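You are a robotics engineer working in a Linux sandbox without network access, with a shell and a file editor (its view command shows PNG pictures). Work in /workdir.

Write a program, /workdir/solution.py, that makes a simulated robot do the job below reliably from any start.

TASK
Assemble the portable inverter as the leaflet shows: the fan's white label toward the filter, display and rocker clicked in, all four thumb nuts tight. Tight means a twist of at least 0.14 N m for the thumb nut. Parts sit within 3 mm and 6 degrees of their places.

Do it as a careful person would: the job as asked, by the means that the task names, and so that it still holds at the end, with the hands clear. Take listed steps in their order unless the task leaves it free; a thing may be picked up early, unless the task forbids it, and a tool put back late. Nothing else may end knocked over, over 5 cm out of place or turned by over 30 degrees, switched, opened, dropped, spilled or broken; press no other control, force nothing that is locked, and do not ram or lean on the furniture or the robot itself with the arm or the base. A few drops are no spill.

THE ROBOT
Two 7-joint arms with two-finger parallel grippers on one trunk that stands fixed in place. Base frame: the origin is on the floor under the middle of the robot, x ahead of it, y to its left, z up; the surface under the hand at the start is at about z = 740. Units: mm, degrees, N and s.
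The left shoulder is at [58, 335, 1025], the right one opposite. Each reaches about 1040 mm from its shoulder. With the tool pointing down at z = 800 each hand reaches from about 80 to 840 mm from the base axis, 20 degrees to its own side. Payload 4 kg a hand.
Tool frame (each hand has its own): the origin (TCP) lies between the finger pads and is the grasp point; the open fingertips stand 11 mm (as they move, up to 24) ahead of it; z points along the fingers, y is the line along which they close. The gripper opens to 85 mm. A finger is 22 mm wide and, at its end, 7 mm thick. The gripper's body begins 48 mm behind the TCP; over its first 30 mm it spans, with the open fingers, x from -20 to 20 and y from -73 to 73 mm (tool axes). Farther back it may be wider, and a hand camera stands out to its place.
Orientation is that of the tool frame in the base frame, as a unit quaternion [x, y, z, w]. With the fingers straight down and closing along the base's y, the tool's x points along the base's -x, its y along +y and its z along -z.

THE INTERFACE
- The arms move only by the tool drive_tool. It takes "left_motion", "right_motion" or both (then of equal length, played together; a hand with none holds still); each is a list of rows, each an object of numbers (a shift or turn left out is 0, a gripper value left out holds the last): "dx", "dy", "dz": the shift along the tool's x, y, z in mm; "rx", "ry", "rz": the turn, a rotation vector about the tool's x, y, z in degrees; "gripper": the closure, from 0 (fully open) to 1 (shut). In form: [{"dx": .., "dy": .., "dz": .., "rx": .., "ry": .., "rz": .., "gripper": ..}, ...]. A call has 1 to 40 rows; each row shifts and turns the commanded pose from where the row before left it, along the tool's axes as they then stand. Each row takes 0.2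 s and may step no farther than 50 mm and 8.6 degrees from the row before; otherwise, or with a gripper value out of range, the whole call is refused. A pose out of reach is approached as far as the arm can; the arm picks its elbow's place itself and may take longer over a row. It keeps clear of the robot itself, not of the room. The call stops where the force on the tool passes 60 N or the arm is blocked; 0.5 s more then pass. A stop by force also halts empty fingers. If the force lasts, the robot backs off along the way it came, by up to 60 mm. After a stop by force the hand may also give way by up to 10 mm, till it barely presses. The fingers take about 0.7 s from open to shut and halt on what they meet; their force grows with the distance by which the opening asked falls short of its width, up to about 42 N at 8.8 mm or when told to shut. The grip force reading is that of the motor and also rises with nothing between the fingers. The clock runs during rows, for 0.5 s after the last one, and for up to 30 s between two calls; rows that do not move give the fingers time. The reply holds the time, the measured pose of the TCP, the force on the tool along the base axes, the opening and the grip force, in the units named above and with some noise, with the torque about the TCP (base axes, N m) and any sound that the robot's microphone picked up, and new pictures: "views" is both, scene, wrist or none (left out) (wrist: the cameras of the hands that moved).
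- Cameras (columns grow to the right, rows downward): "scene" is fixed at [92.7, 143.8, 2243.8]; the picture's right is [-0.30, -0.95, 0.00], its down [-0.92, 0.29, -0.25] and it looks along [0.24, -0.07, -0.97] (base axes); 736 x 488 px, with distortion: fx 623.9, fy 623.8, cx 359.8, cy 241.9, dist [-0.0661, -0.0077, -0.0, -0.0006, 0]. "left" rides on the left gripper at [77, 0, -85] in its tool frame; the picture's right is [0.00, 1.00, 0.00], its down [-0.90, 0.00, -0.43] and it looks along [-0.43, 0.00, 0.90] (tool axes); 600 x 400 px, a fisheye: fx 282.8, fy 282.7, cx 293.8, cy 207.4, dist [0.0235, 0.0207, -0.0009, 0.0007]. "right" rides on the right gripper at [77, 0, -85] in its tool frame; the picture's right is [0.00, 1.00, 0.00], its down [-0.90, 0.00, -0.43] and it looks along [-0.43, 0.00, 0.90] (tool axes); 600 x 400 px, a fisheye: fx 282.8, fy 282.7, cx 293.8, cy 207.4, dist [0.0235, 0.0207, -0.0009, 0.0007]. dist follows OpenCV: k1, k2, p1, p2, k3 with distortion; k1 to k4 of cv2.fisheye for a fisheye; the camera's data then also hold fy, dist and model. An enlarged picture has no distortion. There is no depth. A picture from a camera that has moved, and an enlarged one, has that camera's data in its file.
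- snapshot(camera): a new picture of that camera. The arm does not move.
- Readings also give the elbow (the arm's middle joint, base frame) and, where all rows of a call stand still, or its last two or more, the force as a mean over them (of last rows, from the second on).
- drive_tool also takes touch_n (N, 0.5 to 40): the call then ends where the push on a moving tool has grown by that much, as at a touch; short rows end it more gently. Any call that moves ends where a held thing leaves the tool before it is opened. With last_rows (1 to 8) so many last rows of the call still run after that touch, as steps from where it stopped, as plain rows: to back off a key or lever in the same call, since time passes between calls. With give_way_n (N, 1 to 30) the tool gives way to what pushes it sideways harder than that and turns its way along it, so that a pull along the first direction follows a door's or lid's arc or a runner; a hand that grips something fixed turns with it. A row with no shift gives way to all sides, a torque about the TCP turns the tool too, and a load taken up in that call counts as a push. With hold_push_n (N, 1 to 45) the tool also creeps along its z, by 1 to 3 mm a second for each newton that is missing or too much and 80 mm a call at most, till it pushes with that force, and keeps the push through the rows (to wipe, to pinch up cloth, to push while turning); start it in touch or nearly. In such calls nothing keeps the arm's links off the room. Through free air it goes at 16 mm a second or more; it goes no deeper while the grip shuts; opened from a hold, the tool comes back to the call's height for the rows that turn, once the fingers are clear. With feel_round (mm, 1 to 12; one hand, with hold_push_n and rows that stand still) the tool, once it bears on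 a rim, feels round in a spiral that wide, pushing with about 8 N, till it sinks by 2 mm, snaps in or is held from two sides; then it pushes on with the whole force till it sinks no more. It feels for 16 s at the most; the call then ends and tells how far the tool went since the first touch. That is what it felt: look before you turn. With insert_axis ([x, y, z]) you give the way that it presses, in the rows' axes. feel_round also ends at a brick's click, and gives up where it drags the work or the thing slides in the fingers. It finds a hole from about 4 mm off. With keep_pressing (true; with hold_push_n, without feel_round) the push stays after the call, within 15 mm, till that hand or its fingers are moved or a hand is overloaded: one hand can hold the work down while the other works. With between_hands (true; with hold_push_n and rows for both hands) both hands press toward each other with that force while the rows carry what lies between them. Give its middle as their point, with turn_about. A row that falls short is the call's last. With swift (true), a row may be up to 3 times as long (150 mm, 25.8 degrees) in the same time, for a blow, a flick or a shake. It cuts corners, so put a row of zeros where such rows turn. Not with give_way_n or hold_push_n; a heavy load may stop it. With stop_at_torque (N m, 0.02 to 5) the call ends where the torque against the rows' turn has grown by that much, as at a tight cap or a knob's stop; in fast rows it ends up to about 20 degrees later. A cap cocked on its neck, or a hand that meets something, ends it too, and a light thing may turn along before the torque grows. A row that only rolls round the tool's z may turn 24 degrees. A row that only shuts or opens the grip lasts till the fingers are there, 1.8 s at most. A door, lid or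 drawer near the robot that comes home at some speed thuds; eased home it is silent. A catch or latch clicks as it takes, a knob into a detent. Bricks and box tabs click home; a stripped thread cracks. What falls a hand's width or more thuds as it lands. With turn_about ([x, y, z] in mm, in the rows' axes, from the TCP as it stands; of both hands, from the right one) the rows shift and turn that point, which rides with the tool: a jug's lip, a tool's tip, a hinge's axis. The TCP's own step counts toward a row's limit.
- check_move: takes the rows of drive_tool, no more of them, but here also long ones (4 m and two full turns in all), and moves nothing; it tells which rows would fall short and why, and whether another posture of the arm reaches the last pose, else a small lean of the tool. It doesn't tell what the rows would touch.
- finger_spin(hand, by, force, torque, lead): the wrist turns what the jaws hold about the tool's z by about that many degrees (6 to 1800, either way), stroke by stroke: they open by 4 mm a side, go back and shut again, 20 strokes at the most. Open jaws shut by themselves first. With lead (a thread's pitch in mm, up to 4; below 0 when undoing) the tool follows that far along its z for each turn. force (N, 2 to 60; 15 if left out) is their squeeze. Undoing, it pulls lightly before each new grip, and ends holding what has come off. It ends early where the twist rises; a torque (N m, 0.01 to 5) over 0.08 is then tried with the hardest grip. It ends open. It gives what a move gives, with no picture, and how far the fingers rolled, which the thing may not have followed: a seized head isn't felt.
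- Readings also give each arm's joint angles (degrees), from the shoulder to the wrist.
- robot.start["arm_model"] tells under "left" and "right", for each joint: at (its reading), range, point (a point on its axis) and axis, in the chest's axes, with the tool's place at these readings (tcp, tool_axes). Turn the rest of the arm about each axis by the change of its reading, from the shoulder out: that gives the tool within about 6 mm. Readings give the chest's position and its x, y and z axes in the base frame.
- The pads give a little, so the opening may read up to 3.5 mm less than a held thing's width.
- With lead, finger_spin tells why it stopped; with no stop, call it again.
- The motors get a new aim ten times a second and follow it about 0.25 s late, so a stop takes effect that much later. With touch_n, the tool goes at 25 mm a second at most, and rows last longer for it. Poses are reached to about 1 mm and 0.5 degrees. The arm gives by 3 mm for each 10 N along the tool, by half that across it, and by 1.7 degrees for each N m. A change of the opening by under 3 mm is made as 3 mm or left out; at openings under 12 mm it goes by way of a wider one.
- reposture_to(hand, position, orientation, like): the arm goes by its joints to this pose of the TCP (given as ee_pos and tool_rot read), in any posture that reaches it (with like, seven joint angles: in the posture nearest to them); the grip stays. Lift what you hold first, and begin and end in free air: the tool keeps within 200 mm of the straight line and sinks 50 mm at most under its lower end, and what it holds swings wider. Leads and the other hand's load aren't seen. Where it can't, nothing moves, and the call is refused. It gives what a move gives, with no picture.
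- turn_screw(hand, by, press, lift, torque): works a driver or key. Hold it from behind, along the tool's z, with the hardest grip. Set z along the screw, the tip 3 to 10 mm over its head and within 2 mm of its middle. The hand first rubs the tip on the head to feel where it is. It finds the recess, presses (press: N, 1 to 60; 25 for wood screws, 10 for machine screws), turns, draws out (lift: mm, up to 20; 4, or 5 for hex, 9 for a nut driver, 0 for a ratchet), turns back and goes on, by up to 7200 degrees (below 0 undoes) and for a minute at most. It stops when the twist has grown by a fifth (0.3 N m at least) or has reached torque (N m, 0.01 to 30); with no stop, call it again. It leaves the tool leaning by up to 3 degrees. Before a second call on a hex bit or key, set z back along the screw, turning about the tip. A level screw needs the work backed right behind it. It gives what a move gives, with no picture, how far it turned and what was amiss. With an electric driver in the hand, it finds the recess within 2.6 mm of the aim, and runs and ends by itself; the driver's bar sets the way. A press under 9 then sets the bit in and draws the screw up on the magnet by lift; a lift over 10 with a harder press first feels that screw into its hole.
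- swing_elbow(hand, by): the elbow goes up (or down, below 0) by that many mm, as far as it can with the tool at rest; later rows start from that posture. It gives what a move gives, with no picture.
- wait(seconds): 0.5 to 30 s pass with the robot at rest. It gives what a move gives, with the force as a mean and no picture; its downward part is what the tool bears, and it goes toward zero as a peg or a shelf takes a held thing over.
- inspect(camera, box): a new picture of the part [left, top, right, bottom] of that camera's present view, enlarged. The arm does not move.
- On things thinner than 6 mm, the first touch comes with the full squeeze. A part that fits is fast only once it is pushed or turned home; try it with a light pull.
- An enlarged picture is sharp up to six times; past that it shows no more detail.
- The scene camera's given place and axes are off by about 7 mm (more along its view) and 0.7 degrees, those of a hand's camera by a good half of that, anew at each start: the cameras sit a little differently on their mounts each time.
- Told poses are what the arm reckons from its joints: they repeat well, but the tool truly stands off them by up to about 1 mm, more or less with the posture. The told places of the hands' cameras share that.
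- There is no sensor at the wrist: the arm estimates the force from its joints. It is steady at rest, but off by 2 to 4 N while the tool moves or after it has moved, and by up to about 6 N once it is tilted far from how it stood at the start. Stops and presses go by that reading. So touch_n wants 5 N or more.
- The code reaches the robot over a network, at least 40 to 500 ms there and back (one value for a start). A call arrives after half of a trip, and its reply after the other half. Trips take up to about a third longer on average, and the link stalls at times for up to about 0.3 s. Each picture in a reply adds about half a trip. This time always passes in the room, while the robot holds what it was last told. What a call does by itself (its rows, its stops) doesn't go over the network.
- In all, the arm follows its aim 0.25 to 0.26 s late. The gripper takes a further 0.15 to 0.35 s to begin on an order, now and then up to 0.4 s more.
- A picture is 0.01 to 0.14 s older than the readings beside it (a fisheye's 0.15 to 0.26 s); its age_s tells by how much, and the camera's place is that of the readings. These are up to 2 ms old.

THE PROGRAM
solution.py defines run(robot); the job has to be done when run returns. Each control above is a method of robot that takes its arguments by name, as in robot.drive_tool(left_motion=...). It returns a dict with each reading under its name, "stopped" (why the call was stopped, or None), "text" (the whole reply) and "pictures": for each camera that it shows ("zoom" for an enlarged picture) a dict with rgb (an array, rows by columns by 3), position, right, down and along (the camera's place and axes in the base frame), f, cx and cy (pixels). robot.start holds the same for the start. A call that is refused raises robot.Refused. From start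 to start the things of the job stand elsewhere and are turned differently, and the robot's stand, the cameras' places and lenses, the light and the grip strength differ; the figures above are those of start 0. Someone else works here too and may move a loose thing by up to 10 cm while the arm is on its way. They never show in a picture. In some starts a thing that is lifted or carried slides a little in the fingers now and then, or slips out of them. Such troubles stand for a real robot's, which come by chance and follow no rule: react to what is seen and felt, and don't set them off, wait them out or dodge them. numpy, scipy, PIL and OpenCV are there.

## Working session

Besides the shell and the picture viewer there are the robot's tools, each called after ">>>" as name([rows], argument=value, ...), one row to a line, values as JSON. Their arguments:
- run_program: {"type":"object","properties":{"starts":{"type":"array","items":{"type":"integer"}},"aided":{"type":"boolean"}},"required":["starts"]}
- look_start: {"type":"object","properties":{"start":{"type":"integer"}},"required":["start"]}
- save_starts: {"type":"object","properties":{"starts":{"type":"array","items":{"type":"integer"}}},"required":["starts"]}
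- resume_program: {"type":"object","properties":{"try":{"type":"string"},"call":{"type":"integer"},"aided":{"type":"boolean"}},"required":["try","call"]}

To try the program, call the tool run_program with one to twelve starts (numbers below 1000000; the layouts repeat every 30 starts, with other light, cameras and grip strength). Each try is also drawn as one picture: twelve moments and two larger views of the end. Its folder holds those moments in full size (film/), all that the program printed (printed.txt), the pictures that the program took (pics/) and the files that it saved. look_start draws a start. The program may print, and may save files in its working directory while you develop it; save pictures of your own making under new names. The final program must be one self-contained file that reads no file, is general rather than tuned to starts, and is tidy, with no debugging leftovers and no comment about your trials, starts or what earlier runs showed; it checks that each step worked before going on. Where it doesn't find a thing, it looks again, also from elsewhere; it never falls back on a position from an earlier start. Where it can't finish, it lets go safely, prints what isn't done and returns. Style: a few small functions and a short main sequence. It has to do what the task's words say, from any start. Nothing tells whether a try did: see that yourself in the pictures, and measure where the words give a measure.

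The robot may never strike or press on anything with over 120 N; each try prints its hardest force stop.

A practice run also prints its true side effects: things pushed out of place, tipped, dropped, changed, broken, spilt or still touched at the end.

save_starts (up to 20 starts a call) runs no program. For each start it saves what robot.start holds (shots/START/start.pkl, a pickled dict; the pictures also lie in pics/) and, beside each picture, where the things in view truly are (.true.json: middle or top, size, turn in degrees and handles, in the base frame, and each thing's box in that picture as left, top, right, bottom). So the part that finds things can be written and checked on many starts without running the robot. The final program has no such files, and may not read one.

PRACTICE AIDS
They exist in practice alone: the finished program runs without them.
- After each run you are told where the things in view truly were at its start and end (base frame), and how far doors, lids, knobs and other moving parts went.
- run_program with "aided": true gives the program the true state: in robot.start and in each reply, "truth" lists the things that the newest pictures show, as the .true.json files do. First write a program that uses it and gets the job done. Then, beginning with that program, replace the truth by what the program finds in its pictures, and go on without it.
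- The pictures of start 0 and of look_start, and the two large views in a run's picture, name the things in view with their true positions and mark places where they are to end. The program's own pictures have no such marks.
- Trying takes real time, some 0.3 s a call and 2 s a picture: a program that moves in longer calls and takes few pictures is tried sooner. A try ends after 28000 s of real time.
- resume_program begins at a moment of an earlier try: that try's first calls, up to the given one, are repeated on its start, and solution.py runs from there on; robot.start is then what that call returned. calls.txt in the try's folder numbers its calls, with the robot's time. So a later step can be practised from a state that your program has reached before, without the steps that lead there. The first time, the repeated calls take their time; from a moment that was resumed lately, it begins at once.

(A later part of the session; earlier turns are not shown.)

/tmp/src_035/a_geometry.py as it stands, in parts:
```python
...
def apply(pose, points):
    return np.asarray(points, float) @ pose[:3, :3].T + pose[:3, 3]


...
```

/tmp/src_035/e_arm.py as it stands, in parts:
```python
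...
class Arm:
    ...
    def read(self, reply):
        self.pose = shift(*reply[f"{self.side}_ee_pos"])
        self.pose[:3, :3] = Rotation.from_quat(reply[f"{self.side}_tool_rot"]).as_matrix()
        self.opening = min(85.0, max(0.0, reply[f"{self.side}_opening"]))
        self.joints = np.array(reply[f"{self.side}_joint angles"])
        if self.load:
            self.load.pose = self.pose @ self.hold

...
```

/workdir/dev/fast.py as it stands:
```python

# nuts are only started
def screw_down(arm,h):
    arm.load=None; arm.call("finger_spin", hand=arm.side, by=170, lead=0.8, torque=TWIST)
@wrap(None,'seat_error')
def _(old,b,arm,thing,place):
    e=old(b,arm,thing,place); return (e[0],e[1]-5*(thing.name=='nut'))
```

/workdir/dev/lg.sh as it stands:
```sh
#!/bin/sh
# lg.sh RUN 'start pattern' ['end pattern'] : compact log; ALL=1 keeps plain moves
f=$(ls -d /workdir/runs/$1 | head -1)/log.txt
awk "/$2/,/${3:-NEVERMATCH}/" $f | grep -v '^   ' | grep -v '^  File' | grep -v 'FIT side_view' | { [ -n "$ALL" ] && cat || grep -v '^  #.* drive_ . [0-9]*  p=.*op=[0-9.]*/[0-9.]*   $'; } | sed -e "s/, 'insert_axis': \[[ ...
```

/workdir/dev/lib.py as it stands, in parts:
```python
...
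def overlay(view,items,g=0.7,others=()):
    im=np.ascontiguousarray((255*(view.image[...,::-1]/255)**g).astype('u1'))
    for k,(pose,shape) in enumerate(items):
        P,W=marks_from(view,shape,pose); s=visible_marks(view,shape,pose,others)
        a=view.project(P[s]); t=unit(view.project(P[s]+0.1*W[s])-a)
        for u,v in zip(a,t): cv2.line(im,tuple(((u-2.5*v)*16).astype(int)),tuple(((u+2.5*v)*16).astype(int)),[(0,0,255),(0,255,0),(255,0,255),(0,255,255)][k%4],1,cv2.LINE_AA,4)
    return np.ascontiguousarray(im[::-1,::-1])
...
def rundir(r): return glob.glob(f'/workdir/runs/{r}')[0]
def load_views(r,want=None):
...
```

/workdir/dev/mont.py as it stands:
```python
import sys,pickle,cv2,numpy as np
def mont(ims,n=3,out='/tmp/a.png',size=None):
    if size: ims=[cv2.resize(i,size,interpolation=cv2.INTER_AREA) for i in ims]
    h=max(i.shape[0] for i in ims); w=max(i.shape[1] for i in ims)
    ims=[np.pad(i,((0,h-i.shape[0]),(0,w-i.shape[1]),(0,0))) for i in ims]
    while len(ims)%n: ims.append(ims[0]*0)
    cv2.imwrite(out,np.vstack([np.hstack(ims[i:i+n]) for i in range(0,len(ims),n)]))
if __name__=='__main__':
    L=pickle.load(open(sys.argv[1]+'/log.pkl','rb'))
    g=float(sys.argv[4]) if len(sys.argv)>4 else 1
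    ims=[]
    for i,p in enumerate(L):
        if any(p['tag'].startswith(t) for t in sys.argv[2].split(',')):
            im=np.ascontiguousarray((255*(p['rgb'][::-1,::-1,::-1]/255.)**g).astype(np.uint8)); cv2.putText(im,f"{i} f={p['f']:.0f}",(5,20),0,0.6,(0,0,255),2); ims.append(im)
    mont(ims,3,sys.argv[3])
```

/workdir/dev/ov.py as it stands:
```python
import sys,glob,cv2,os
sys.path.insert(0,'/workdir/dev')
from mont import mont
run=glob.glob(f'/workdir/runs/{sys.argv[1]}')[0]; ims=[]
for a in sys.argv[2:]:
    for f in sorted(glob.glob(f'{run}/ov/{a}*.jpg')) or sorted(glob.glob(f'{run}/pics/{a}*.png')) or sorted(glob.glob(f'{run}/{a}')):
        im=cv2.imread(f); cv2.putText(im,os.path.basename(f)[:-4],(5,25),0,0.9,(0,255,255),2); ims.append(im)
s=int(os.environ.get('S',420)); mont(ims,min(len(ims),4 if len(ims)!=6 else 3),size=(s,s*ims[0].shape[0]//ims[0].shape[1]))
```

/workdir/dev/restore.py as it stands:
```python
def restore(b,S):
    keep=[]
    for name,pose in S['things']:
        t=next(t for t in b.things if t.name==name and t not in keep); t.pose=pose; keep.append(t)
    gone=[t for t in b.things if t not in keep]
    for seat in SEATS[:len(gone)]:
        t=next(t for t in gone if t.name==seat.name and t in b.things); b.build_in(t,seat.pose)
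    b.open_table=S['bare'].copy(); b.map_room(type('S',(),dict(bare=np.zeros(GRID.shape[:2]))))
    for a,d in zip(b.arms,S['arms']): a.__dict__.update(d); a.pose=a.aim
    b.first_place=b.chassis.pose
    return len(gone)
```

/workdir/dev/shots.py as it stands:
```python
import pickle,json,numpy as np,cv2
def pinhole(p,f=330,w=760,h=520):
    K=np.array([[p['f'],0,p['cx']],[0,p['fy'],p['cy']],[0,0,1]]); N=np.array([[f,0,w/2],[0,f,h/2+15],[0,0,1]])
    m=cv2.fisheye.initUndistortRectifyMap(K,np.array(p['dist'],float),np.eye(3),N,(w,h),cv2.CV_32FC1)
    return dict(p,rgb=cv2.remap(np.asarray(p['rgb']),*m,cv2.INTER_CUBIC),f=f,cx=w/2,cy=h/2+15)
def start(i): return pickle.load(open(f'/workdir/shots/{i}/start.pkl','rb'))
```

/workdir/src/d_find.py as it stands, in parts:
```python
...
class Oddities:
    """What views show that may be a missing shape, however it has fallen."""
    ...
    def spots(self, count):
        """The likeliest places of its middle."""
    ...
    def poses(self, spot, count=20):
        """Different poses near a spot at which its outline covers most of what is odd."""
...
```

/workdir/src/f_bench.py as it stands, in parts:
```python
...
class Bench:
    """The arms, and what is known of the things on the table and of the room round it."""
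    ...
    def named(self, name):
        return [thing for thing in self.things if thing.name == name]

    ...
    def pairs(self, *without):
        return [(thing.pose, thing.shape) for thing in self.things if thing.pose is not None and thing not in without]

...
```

```bash
cd /workdir && ls runs/037_start319/ov | awk -F_ '$1>=686 && $1<=770' | grep -v survey | tr '\n' ' '; S=450 python dev/ov.py 037_start311 148_h 151_h 155_h 158_h; cp /tmp/a.png /tmp/b.png; S=400 python dev/ov.py 037_start319 713_h 716_h 72?_nut 745_h 748_h 752_h 755_h 76?_nut;  dev/lg.sh 037_start311 'STEP 0' 'Trouble' | head -60 | cut -c1-150
```

```text
713_hunt.jpg 716_hunt.jpg 721_nut.jpg 745_hunt.jpg 748_hunt.jpg 752_hunt.jpg 755_hunt.jpg 759_hunt.jpg 762_hunt.jpg 767_nut.jpg == STEP 0 rail call=41 t=74.6 real=101 cpu=18
TAKE rail left w=16.2 tilt=0 cost=0.0 lean=0 grip=[ 0. 0. 26.25 180. 0. -0. ]
 #42 t=104.3 repost r p=[419.6, -199.9, 1077.1] F=[0.7, 0.5, 0.8] op=85.2/0.1 [ 3 -2 2 110 -28 60 -110] 
 #43 t=109.9 repost l p=[472.3, 104.8, 891.2] F=[1.7, 1.7, 0.3] op=85.2/0.1 [28 31 -1 95 0 54 62] 
 FIT refit rail v[45] s=0.89 c=0.99 n=[174] d=[0.71 0.93 0. 0. 0. 0.17]
 FIT refit rail v[49] s=0.55 c=0.88 n=[138] d=[-0.26 -2.95 0. 0. 0. -0.16]
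 #51 t=118.6 drive_ l 7 T8.0 p=[469.9, 104.1, 766.1] F=[0.6, -0.9, 1.0] op=25.6/0.0 
 #55 t=125.3 repost l p=[634.0, 92.0, 905.7] F=[-0.8, -1.0, 0.6] op=16.1/41.2 [22 49 1 56 -1 74 86] 
 FIT refit chassis v[57] s=0.65 c=0.91 n=[337] d=[ 0.22 0.04 -0. 0. 0. 0.08]
 FIT refit rail v[59, 61] s=0.56 c=0.97 n=[73, 137] d=[ 2.24 0.3 0.84 -0.25 0.23 0.11]
 FIT refit rail v[59, 61] s=0.58 c=0.99 n=[74, 143] d=[ 9.65 0.33 0.83 -0.4 0.34 0.1 ]
 #63 t=134.8 drive_ l 17 T8.0 p=[637.1, 100.3, 790.1] F=[0.3, 0.3, 4.4] op=16.1/40.9 
 FIT refit rail v[65, 67] s=0.41 c=0.98 n=[83, 127] d=[ -5.21 -0.27 7.13 0.23 -16.12 -0.3 ]
 FIT refit rail v[65, 67] s=0.57 c=0.99 n=[103, 116] d=[ 9.36 -0.33 9.11 0.01 -22.49 -0.49]
 #69 t=148.8 repost l p=[467.4, 96.1, 906.6] F=[0.9, 0.1, -0.3] op=16.1/40.5 [ 17 27 2 105 -31 47 -85] 
 FIT refit rail v[71] s=0.56 c=0.96 n=[103] d=[-0. -0.41 0.25 0.31 -0.66 -0.05]
 FIT refit rail v[71] s=0.57 c=0.96 n=[103] d=[ 0.14 -0.43 0.38 0.57 -0.71 -0.03]
 #73 t=154.9 drive_ l 9 T8.0 p=[466.5, 96.7, 767.3] F=[0.0, 0.9, 2.2] op=16.1/40.7 STOP stopped in row 9 (left hand): the force on the tool changed by
TAKE rail left w=16.2 tilt=0 cost=0.0 lean=0 grip=[ -0. 0. 26.25 0. 180. 0. ]
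 #77 t=167.3 repost l p=[466.4, 111.0, 903.7] F=[0.9, -0.3, 0.3] op=24.8/0.0 [27 29 -1 96 1 55 61] 
 FIT refit rail v[79] s=0.50 c=0.80 n=[174] d=[2.64 0.72 0. 0. 0. 0.07]
 FIT refit rail v[82] s=0.53 c=0.74 n=[138] d=[ 0.28 -0.31 0. 0. 0. -0.04]
 #84 t=174.6 drive_ l 7 T8.0 p=[466.6, 113.9, 765.7] F=[0.7, 0.2, 1.0] op=24.8/0.0 
 #88 t=187.4 repost l p=[634.0, 92.0, 906.3] F=[-0.3, 0.6, 1.0] op=16.1/37.1 [ 23 49 0 56 0 75 -94] 
 FIT refit chassis v[90] s=0.87 c=1.00 n=[230] d=[-0.31 0.13 -0. 0. 0. 0.06]
 FIT refit rail v[92, 94] s=0.56 c=0.98 n=[89, 141] d=[ 6.15 -0.02 1.31 -0.07 0.2 0.14]
 FIT refit rail v[92, 94] s=0.54 c=0.98 n=[95, 150] d=[20.21 0.02 1.22 -0.26 0.19 0.16]
 #96 t=196.8 drive_ l 17 T8.0 p=[636.0, 96.9, 788.6] F=[0.7, 0.1, 1.2] op=16.1/36.3 
 FIT refit rail v[98, 100] s=0.52 c=0.98 n=[88, 142] d=[ 0.06 0.07 -1.48 -0.46 -0.79 -0.25]
 FIT refit rail v[98, 100] s=0.65 c=0.95 n=[106, 136] d=[23. 0.24 0.73 0.08 3.19 0.23]
 #102 t=209.5 repost l p=[467.3, 80.8, 905.2] F=[1.4, 0.7, 0.8] op=16.1/36.5 [32 32 -3 91 5 59 54] 
 FIT refit rail v[104] s=0.75 c=0.98 n=[86] d=[ 2.93 -0.19 0.74 0.09 -4.58 -0.24]
 #106 t=215.6 drive_ l 9 T8.0 p=[467.4, 79.8, 766.0] F=[-0.4, 0.0, 4.9] op=16.1/36.5 
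TAKE rail left w=16.2 tilt=0 cost=0.0 lean=0 grip=[ -0. 0. 26.25 0. 180. 0. ]
 #110 t=221.0 repost l p=[466.6, 111.1, 903.9] F=[1.1, -1.5, 0.3] op=24.8/0.1 [27 29 -2 96 1 55 61] 
 FIT refit rail v[112] s=0.81 c=0.99 n=[174] d=[ 0.29 -0.48 0. 0. 0. -0.05]
 FIT refit rail v[115] s=0.86 c=0.99 n=[138] d=[ 0.23 -0.42 0. 0. 0. 0. ]
 #117 t=228.3 drive_ l 7 T8.0 p=[468.3, 111.4, 765.9] F=[0.2, 1.0, 1.5] op=24.8/0.1 
HEARD 'thud' ['stopped', 'text', 'time_s', 'chest position', 'chest axes', 'heard', 'stopped (left hand)', 'pictures']
 #121 t=238.0 repost l p=[571.0, 92.8, 910.0] F=[0.9, 0.9, 1.1] op=5.5/0.1 [ 24 41 -1 73 0 67 -29] STOP stopped (left hand): the held thing left the t
Trouble: the rail slipped from the fingers
== STEP 0 rail call=159 t=374.9 real=389 cpu=77
Trouble: no hand gets at the rail
== STEP 0 rail call=197 t=512.5 real=541 cpu=128
Trouble: no hand gets at the rail
== STEP 0 rail call=233 t=647.1 real=680 cpu=179
Trouble: no hand gets at the rail
== STEP 0 rail call=271 t=783.5 real=816 cpu=228
Trouble: no hand gets at the rail
== STEP 0 rail call=309 t=918.8 real=947 cpu=276
Trouble: no hand gets at the rail
== STEP 0 rail call=345 t=1051.1 real=1069 cpu=324
TAKE rail right w=17.75 tilt=23 cost=7.1 lean=0 grip=[ 55.96 25.23 8.9 -15.7 -119.27 119.27]
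 #346 t=1057.0 repost l p=[420.0, 394.0, 1077.4] F=[0.4, -0.9, 0.2] op=85.2/0.1 [-35 6 -1 101 -29 77 -78] 
 #347 t=1062.8 repost r p=[506.4, 103.4, 906.7] F=[-0.5, 0.0, -2.0] op=85.2/0.1 [ 55 51 0 58 24 76 -58] 
 FIT refit rail v[349] s=0.82 c=0.99 n=[108] d=[ 1.89 1.8 0.02 -4.26 -0.38 0.35]
 FIT refit rail v[353] s=0.61 c=1.00 n=[70] d=[ 0.29 0.01 -0.3 -0.16 0.12 0.07]
 #355 t=1071.5 drive_ r 7 T8.0 p=[512.4, 94.3, 777.6] F=[-0.8, 1.1, -0.5] op=26.8/0.0 
Trouble: the fingers did not close on the rail
== STEP 0 rail call=397 t=1213.8 real=1234 cpu=379
```

View /tmp/b.png

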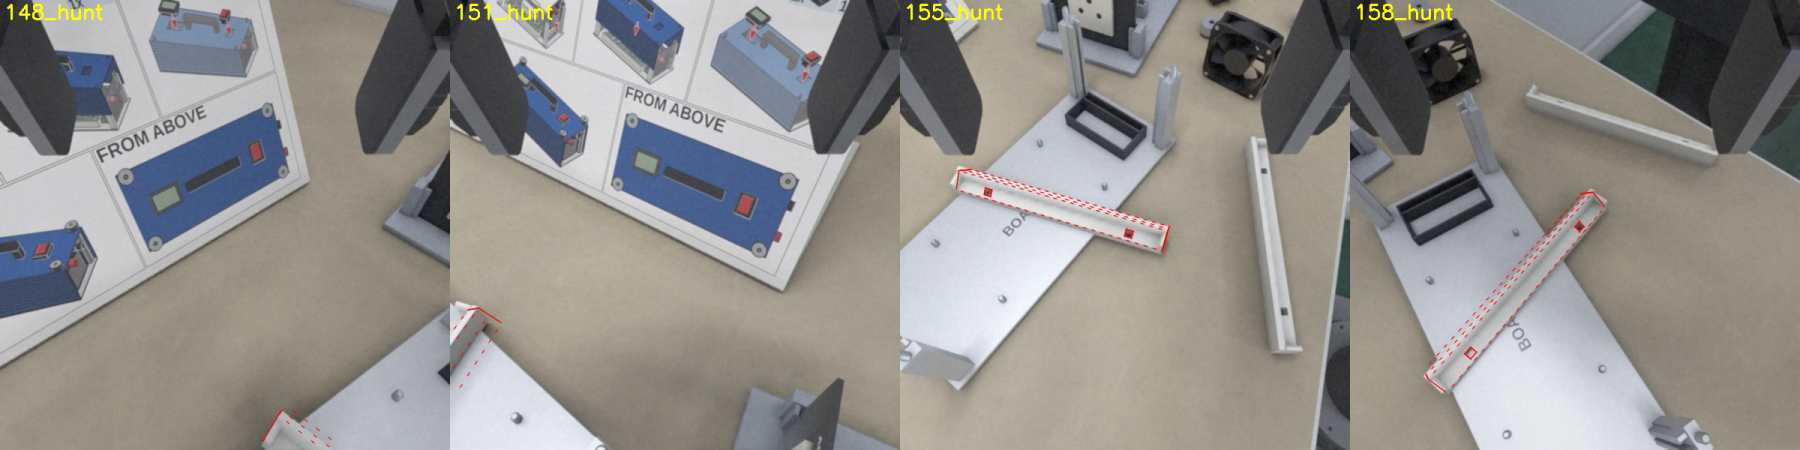

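View /tmp/a.png

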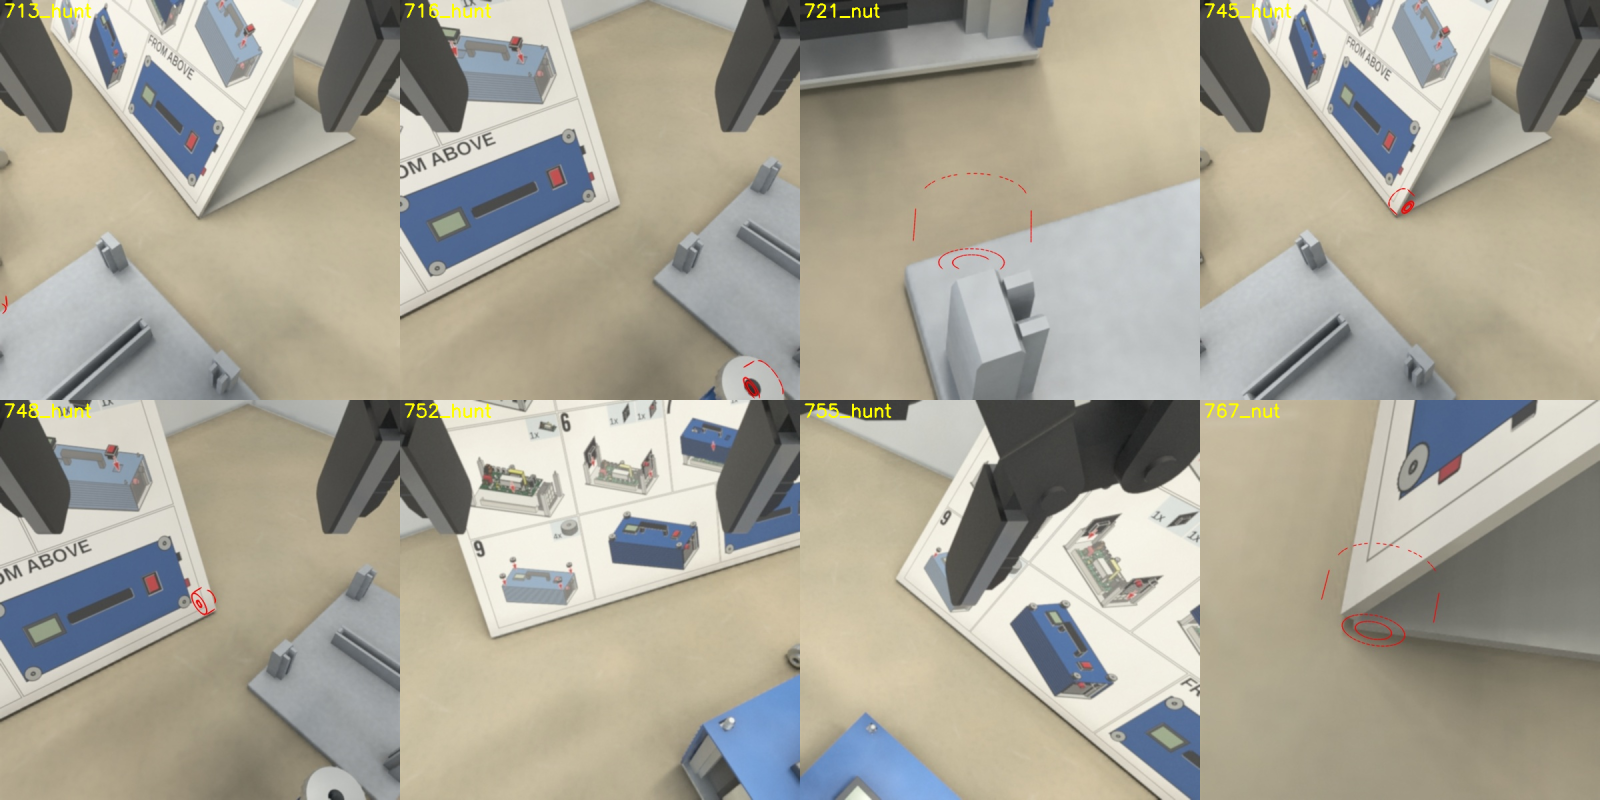

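```bash
cd /workdir && cat dev/t_odd.py; cat dev/mkres.sh dev/resume.py; for d in runs/03[67]*; do grep -E '^(HUNT |HUNTED|CLOSE)' $d/log.txt | sed -e 's/array//g' -e 's/[()]//g' -e 's/  */ /g' | awk -v r=$(basename $d) '/^HUNT /{s=r" "$2" "$3" :"} /^CLOSE/{s=s" "$NF} /^HUNTED/{$1="";$2="";print s" ->"$0}'; done | grep -v 'start309.*None' | cut -c1-130 | head -70
```

```text
exec(open('/workdir/dev/lib.py').read())
def show(v,odd,items):
    a=overlay(v,items); m=cv2.resize(odd,a.shape[1::-1],interpolation=cv2.INTER_NEAREST)[::-1,::-1]
    return a,cv2.cvtColor(((m+1)*127).astype('u1'),cv2.COLOR_GRAY2BGR)
def trial(run,state,name,wide,close,show_wide=False):
    b=load_bench(run,state); V=load_views(run,lambda m:m['n'] in list(wide)+list(close)); t=[t for t in b.named(name) if t.pose is None]; t=(t or b.named(name))[0]; t.pose=None
    W=[V[n] for n in wide if n in V and V[n].m['box']==WIDE_BOX]; C=[V[n] for n in close if n in V]; t0=time.time(); ims=[]
    O=Oddities(W,t.shape,b.pairs(),b.ground())
    for s in O.spots(3): print(run,name,'spot',s,Oddities.score)
    if show_wide: return [x for v,o in O.maps for x in show(v,o,[])]
    O=Oddities(C,t.shape,b.pairs(),b.ground())
    for s in O.spots(1):
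        print(' close spot',s,Oddities.score,time.time()-t0); P=O.poses(s); print(time.time()-t0); R=[]
        for p in P:
            f=fit(C,t.shape,p,free(6,12),b.pairs()); R.append((f.support*likeness(C,t.shape,f.pose,b.pairs()),f,p))
        print(' ',[round(r[0],2) for r in R],time.time()-t0); r=max(R,key=lambda r:r[0]); print(' ',apply(r[1].pose,t.shape.middle),apart(r[1].pose,r[2]),'gap',gap(r[1].pose,t.shape,b.pairs()+[(np.eye(4),b.table)]))
        for v,o in O.maps: ims+=show(v,o,[(r[1].pose,t.shape)])
    return ims
if __name__=='__main__':
    ims=trial('016_start141',76,'louvre',range(32),(52,55))+trial('018_start197',398,'filter',range(275,305),range(305,312))+trial('016_start137',75,'nut',range(32),(43,46))
    mont(ims,4,size=(350,350))
#!/bin/sh
# mkres.sh RUN CALL [STEPS] : build that resumes from a saved state
cd /workdir; cat dev/fast.py > /tmp/r.py; cat >> /tmp/r.py <<X
exec(open('/workdir/dev/resume.py').read())
@main
def _(robot):
    b,k=resumed(robot,'/workdir/runs/$1/state_$2.pkl')
    for seat in SEATS[k:k+${3:-99}]:
        if not persist(b,lambda:mount(b,seat)): break
    stand_clear(b)
X
./build.sh dev /tmp/r.py

exec(open('/workdir/dev/restore.py').read())
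def resumed(robot,path):
    S=pickle.load(open(path,'rb'))
    robot.start['pictures']={h:robot.r.snapshot(camera=h)['pictures'][h] for h in('left','right')}; Dev.n+=2
    b=Bench(robot); k=restore(b,S)
    for a in b.arms: a.read(robot.start)
    return b,k
def main(f):
    whole=globals()['run']
    def run(robot):
        if not robot.start['time_s']: return whole(robot)
        out=sys.stdout; sys.stdout=open('log.txt','w',buffering=1); os.makedirs('ov',exist_ok=True); Dev.t0=time.time(); cv2.setNumThreads(1)
        try: f(Spy(robot))
        except Exception: traceback.print_exc(file=sys.stdout); print(traceback.format_exc()[-250:],file=out)
        print(f'== END call={Dev.n} t={Dev.t} real={time.time()-Dev.t0:.0f} cpu={time.process_time():.0f}')
    globals()['run']=run
036_start302 rail 83 : 83 ->  [311., -8., 749.], [0., 0., 1.]
036_start302 rail 161 : 161 ->  [352., 30., 748.], [ 0.01, -1. , 0.02]
036_start302 rail 274 : 274 ->  [380., -52., 749.], [0., 0., 1.]
036_start302 rocker 783 : 783 ->  [385., -53., 751.], [ 0.02, -0.02, -1. ]
036_start302 nut 913 : 913 ->  [401., 2., 746.], [0., 0., 1.]
036_start302 nut 1005 : 1005 ->  [402., 2., 746.], [0., 0., 1.]
036_start309 board 42 : 42 ->  [505., 354., 764.], [0., 0., 1.]
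036_start309 rail 92 : 92 ->  [462., 132., 748.], [ 0., -1., 0.]
036_start309 rail 202 : 202 ->  [484., -72., 748.], [ 0., -1., 0.]
036_start309 rocker 780 : 780 ->  [473., -11., 751.], [0., 0., 1.]
037_start310 fan 153 : 153 ->  [ 402., -188., 759.], [ 0.95, 0.02, -0.3 ]
037_start310 nut 160 : 160 167 174 174 ->  None
037_start310 nut 201 : 201 208 208 215 ->  None
037_start310 louvre 471 : 471 ->  None
037_start310 nut 478 : 478 ->  [ 418., -176., 746.], [0., 0., 1.]
037_start310 louvre 505 : 505 ->  None
037_start310 louvre 536 : 536 543 ->  None
037_start310 louvre 568 : 568 ->  None
037_start310 louvre 599 : 599 606 ->  None
037_start310 louvre 633 : 633 ->  None
037_start310 louvre 662 : 662 ->  None
037_start310 louvre 689 : 689 ->  None
037_start310 louvre 720 : 720 727 ->  None
037_start310 louvre 752 : 752 ->  None
037_start310 louvre 783 : 783 790 ->  None
037_start310 louvre 817 : 817 ->  None
037_start310 louvre 846 : 846 ->  None
037_start310 louvre 873 : 873 880 ->  None
037_start311 rail 145 : 145 152 ->  [571., 88., 748.], [ 0. , 0.61, -0.79]
037_start311 rail 183 : 183 190 ->  [571., 88., 749.], [ 0. , 0.61, -0.79]
037_start311 rail 219 : 219 226 ->  [571., 89., 749.], [ 0. , 0.61, -0.79]
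037_start311 rail 257 : 257 264 ->  [571., 89., 749.], [ 0.01, 0.61, -0.79]
037_start311 rail 295 : 295 302 ->  [571., 89., 747.], [-0. , 0.45, -0.89]
037_start311 rail 331 : 331 338 ->  [571., 91., 752.], [-0.03, 0.96, -0.28]
037_start311 rail 383 : 383 390 ->  [571., 103., 752.], [ 0.03, 0.99, -0.14]
037_start314 nut 669 : 669 ->  [ 433., -151., 746.], [0., 0., 1.]
037_start314 nut 751 : 751 ->  [374., 15., 746.], [0., 0., 1.]
037_start315 rail 79 : 79 ->  [374., 47., 749.], [0., 0., 1.]
037_start315 board 303 : 303 ->  [376., 452., 764.], [0., 0., 1.]
037_start315 nut 763 : 763 ->  [388., -18., 746.], [-0., -0., 1.]
037_start315 nut 812 : 812 ->  [372., -1., 746.], [0., 0., 1.]
037_start315 nut 903 : 903 ->  [364., -17., 746.], [0., 0., 1.]
037_start316 filter 206 : 206 ->  [552., -68., 742.], [-1., 0., 0.]
037_start316 cover 420 : 420 ->  [646., 495., 794.], [0., 0., 1.]
037_start319 fan 164 : 164 ->  [ 460., -174., 763.], [-0.88, -0.47, 0. ]
037_start319 rocker 171 : 171 178 185 192 ->  [ 481., -167., 751.], [0., 0., 1.]
037_start319 nut 710 : 710 ->  [ 649., -220., 750.], [-0., 1., 0.]
037_start319 nut 742 : 742 749 756 ->  [ 816., -260., 750.], [-0., 1., 0.]
037_start319 nut 790 : 790 797 804 ->  [ 816., -259., 750.], [0., 1., 0.]
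037_start319 nut 838 : 838 845 852 ->  [ 816., -259., 750.], [-0., -1., 0.]
037_start319 nut 884 : 884 891 ->  [ 816., -260., 750.], [-0., -1., 0.]
037_start319 nut 925 : 925 932 939 ->  [ 816., -260., 750.], [-0., 1., 0.]
037_start319 nut 973 : 973 980 987 ->  [ 839., -127., 750.], [0., 1., 0.]
037_start320 board 248 : 248 ->  [464., 354., 764.], [0., 0., 1.]
037_start324 cover 394 : 394 ->  [501., 402., 794.], [0., 0., 1.]
```

```bash
cd /workdir && export OMP_NUM_THREADS=1 OPENBLAS_NUM_THREADS=1 && cat > dev/t_odd.py <<'E'
exec(open('/workdir/dev/lib.py').read())
def show(v,odd,items):
    a=overlay(v,items); m=cv2.resize(odd,a.shape[1::-1],interpolation=cv2.INTER_NEAREST)[::-1,::-1]
    return a,cv2.cvtColor(((m+1)*127).astype('u1'),cv2.COLOR_GRAY2BGR)
def case(run,n,name,ns):
    b=Bench(FakeRobot); restore(b,pickle.load(open(f'{rundir(run)}/hunt_{n}.pkl','rb')))
    V=load_views(run,lambda m:m['n'] in ns); return b,[t for t in b.named(name) if t.pose is None][0],list(V.values())
E
cat > /tmp/t4.py <<'E'
exec(open('/workdir/dev/t_odd.py').read())
ims=[]
for a in [('037_start310',471,'louvre',(474,477)),('037_start311',145,'rail',(155,158))]:
    b,t,C=case(*a); O=Oddities(C,t.shape,b.pairs(),b.open_table)
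    for s in O.spots(1):
        P=O.poses(s); print(s,Oddities.score)
        for p in P[:8]: print(apply(p,t.shape.middle),p[2,:3])
        for v,o in O.maps: ims+=show(v,o,[(P[0],t.shape)]); print(v.eye)
mont(ims,4,size=(400,400))
E
python /tmp/t4.py
```

```text
[ 521. -168.  746.] 0.5600596
[ 533.58 -162.97  749.04] [-1.   -0.02  0.09]
[ 536.13 -161.45  759.35] [-0.96  0.17 -0.23]
[ 529.44 -159.53  760.31] [-0.95 -0.21 -0.21]
[ 529.5  -173.61  747.04] [-0.97  0.03  0.25]
[ 530.53 -162.78  745.73] [-0.96 -0.03  0.26]
[ 529.79 -164.07  756.25] [-0.95  0.31 -0.  ]
[ 528.86 -177.02  755.21] [-0.99 -0.   -0.16]
[ 529.03 -167.21  759.38] [-0.89 -0.15  0.43]
[ 428.84 -211.07 1067.72]
[ 570.99 -231.58 1068.11]
[494.  87. 746.] 0.6626252
[560.87  95.94 760.07] [ 0.07 -0.82 -0.56]
[566.66  96.48 767.92] [-0.11 -0.93  0.34]
[560.5  100.12 753.01] [-0.02  0.28 -0.96]
[547.43  84.95 758.83] [-0.04  0.93  0.37]
[566.13  95.89 761.9 ] [-0.08  0.81 -0.59]
[528.09  92.73 755.08] [-0.07 -0.24 -0.97]
[541.19 101.14 775.57] [-0.29 -0.5  -0.81]
[541.31  98.   780.32] [-0.39 -0.72 -0.57]
[ 473.01  209.57 1025.43]
[ 612.65  170.03 1024.83]
```

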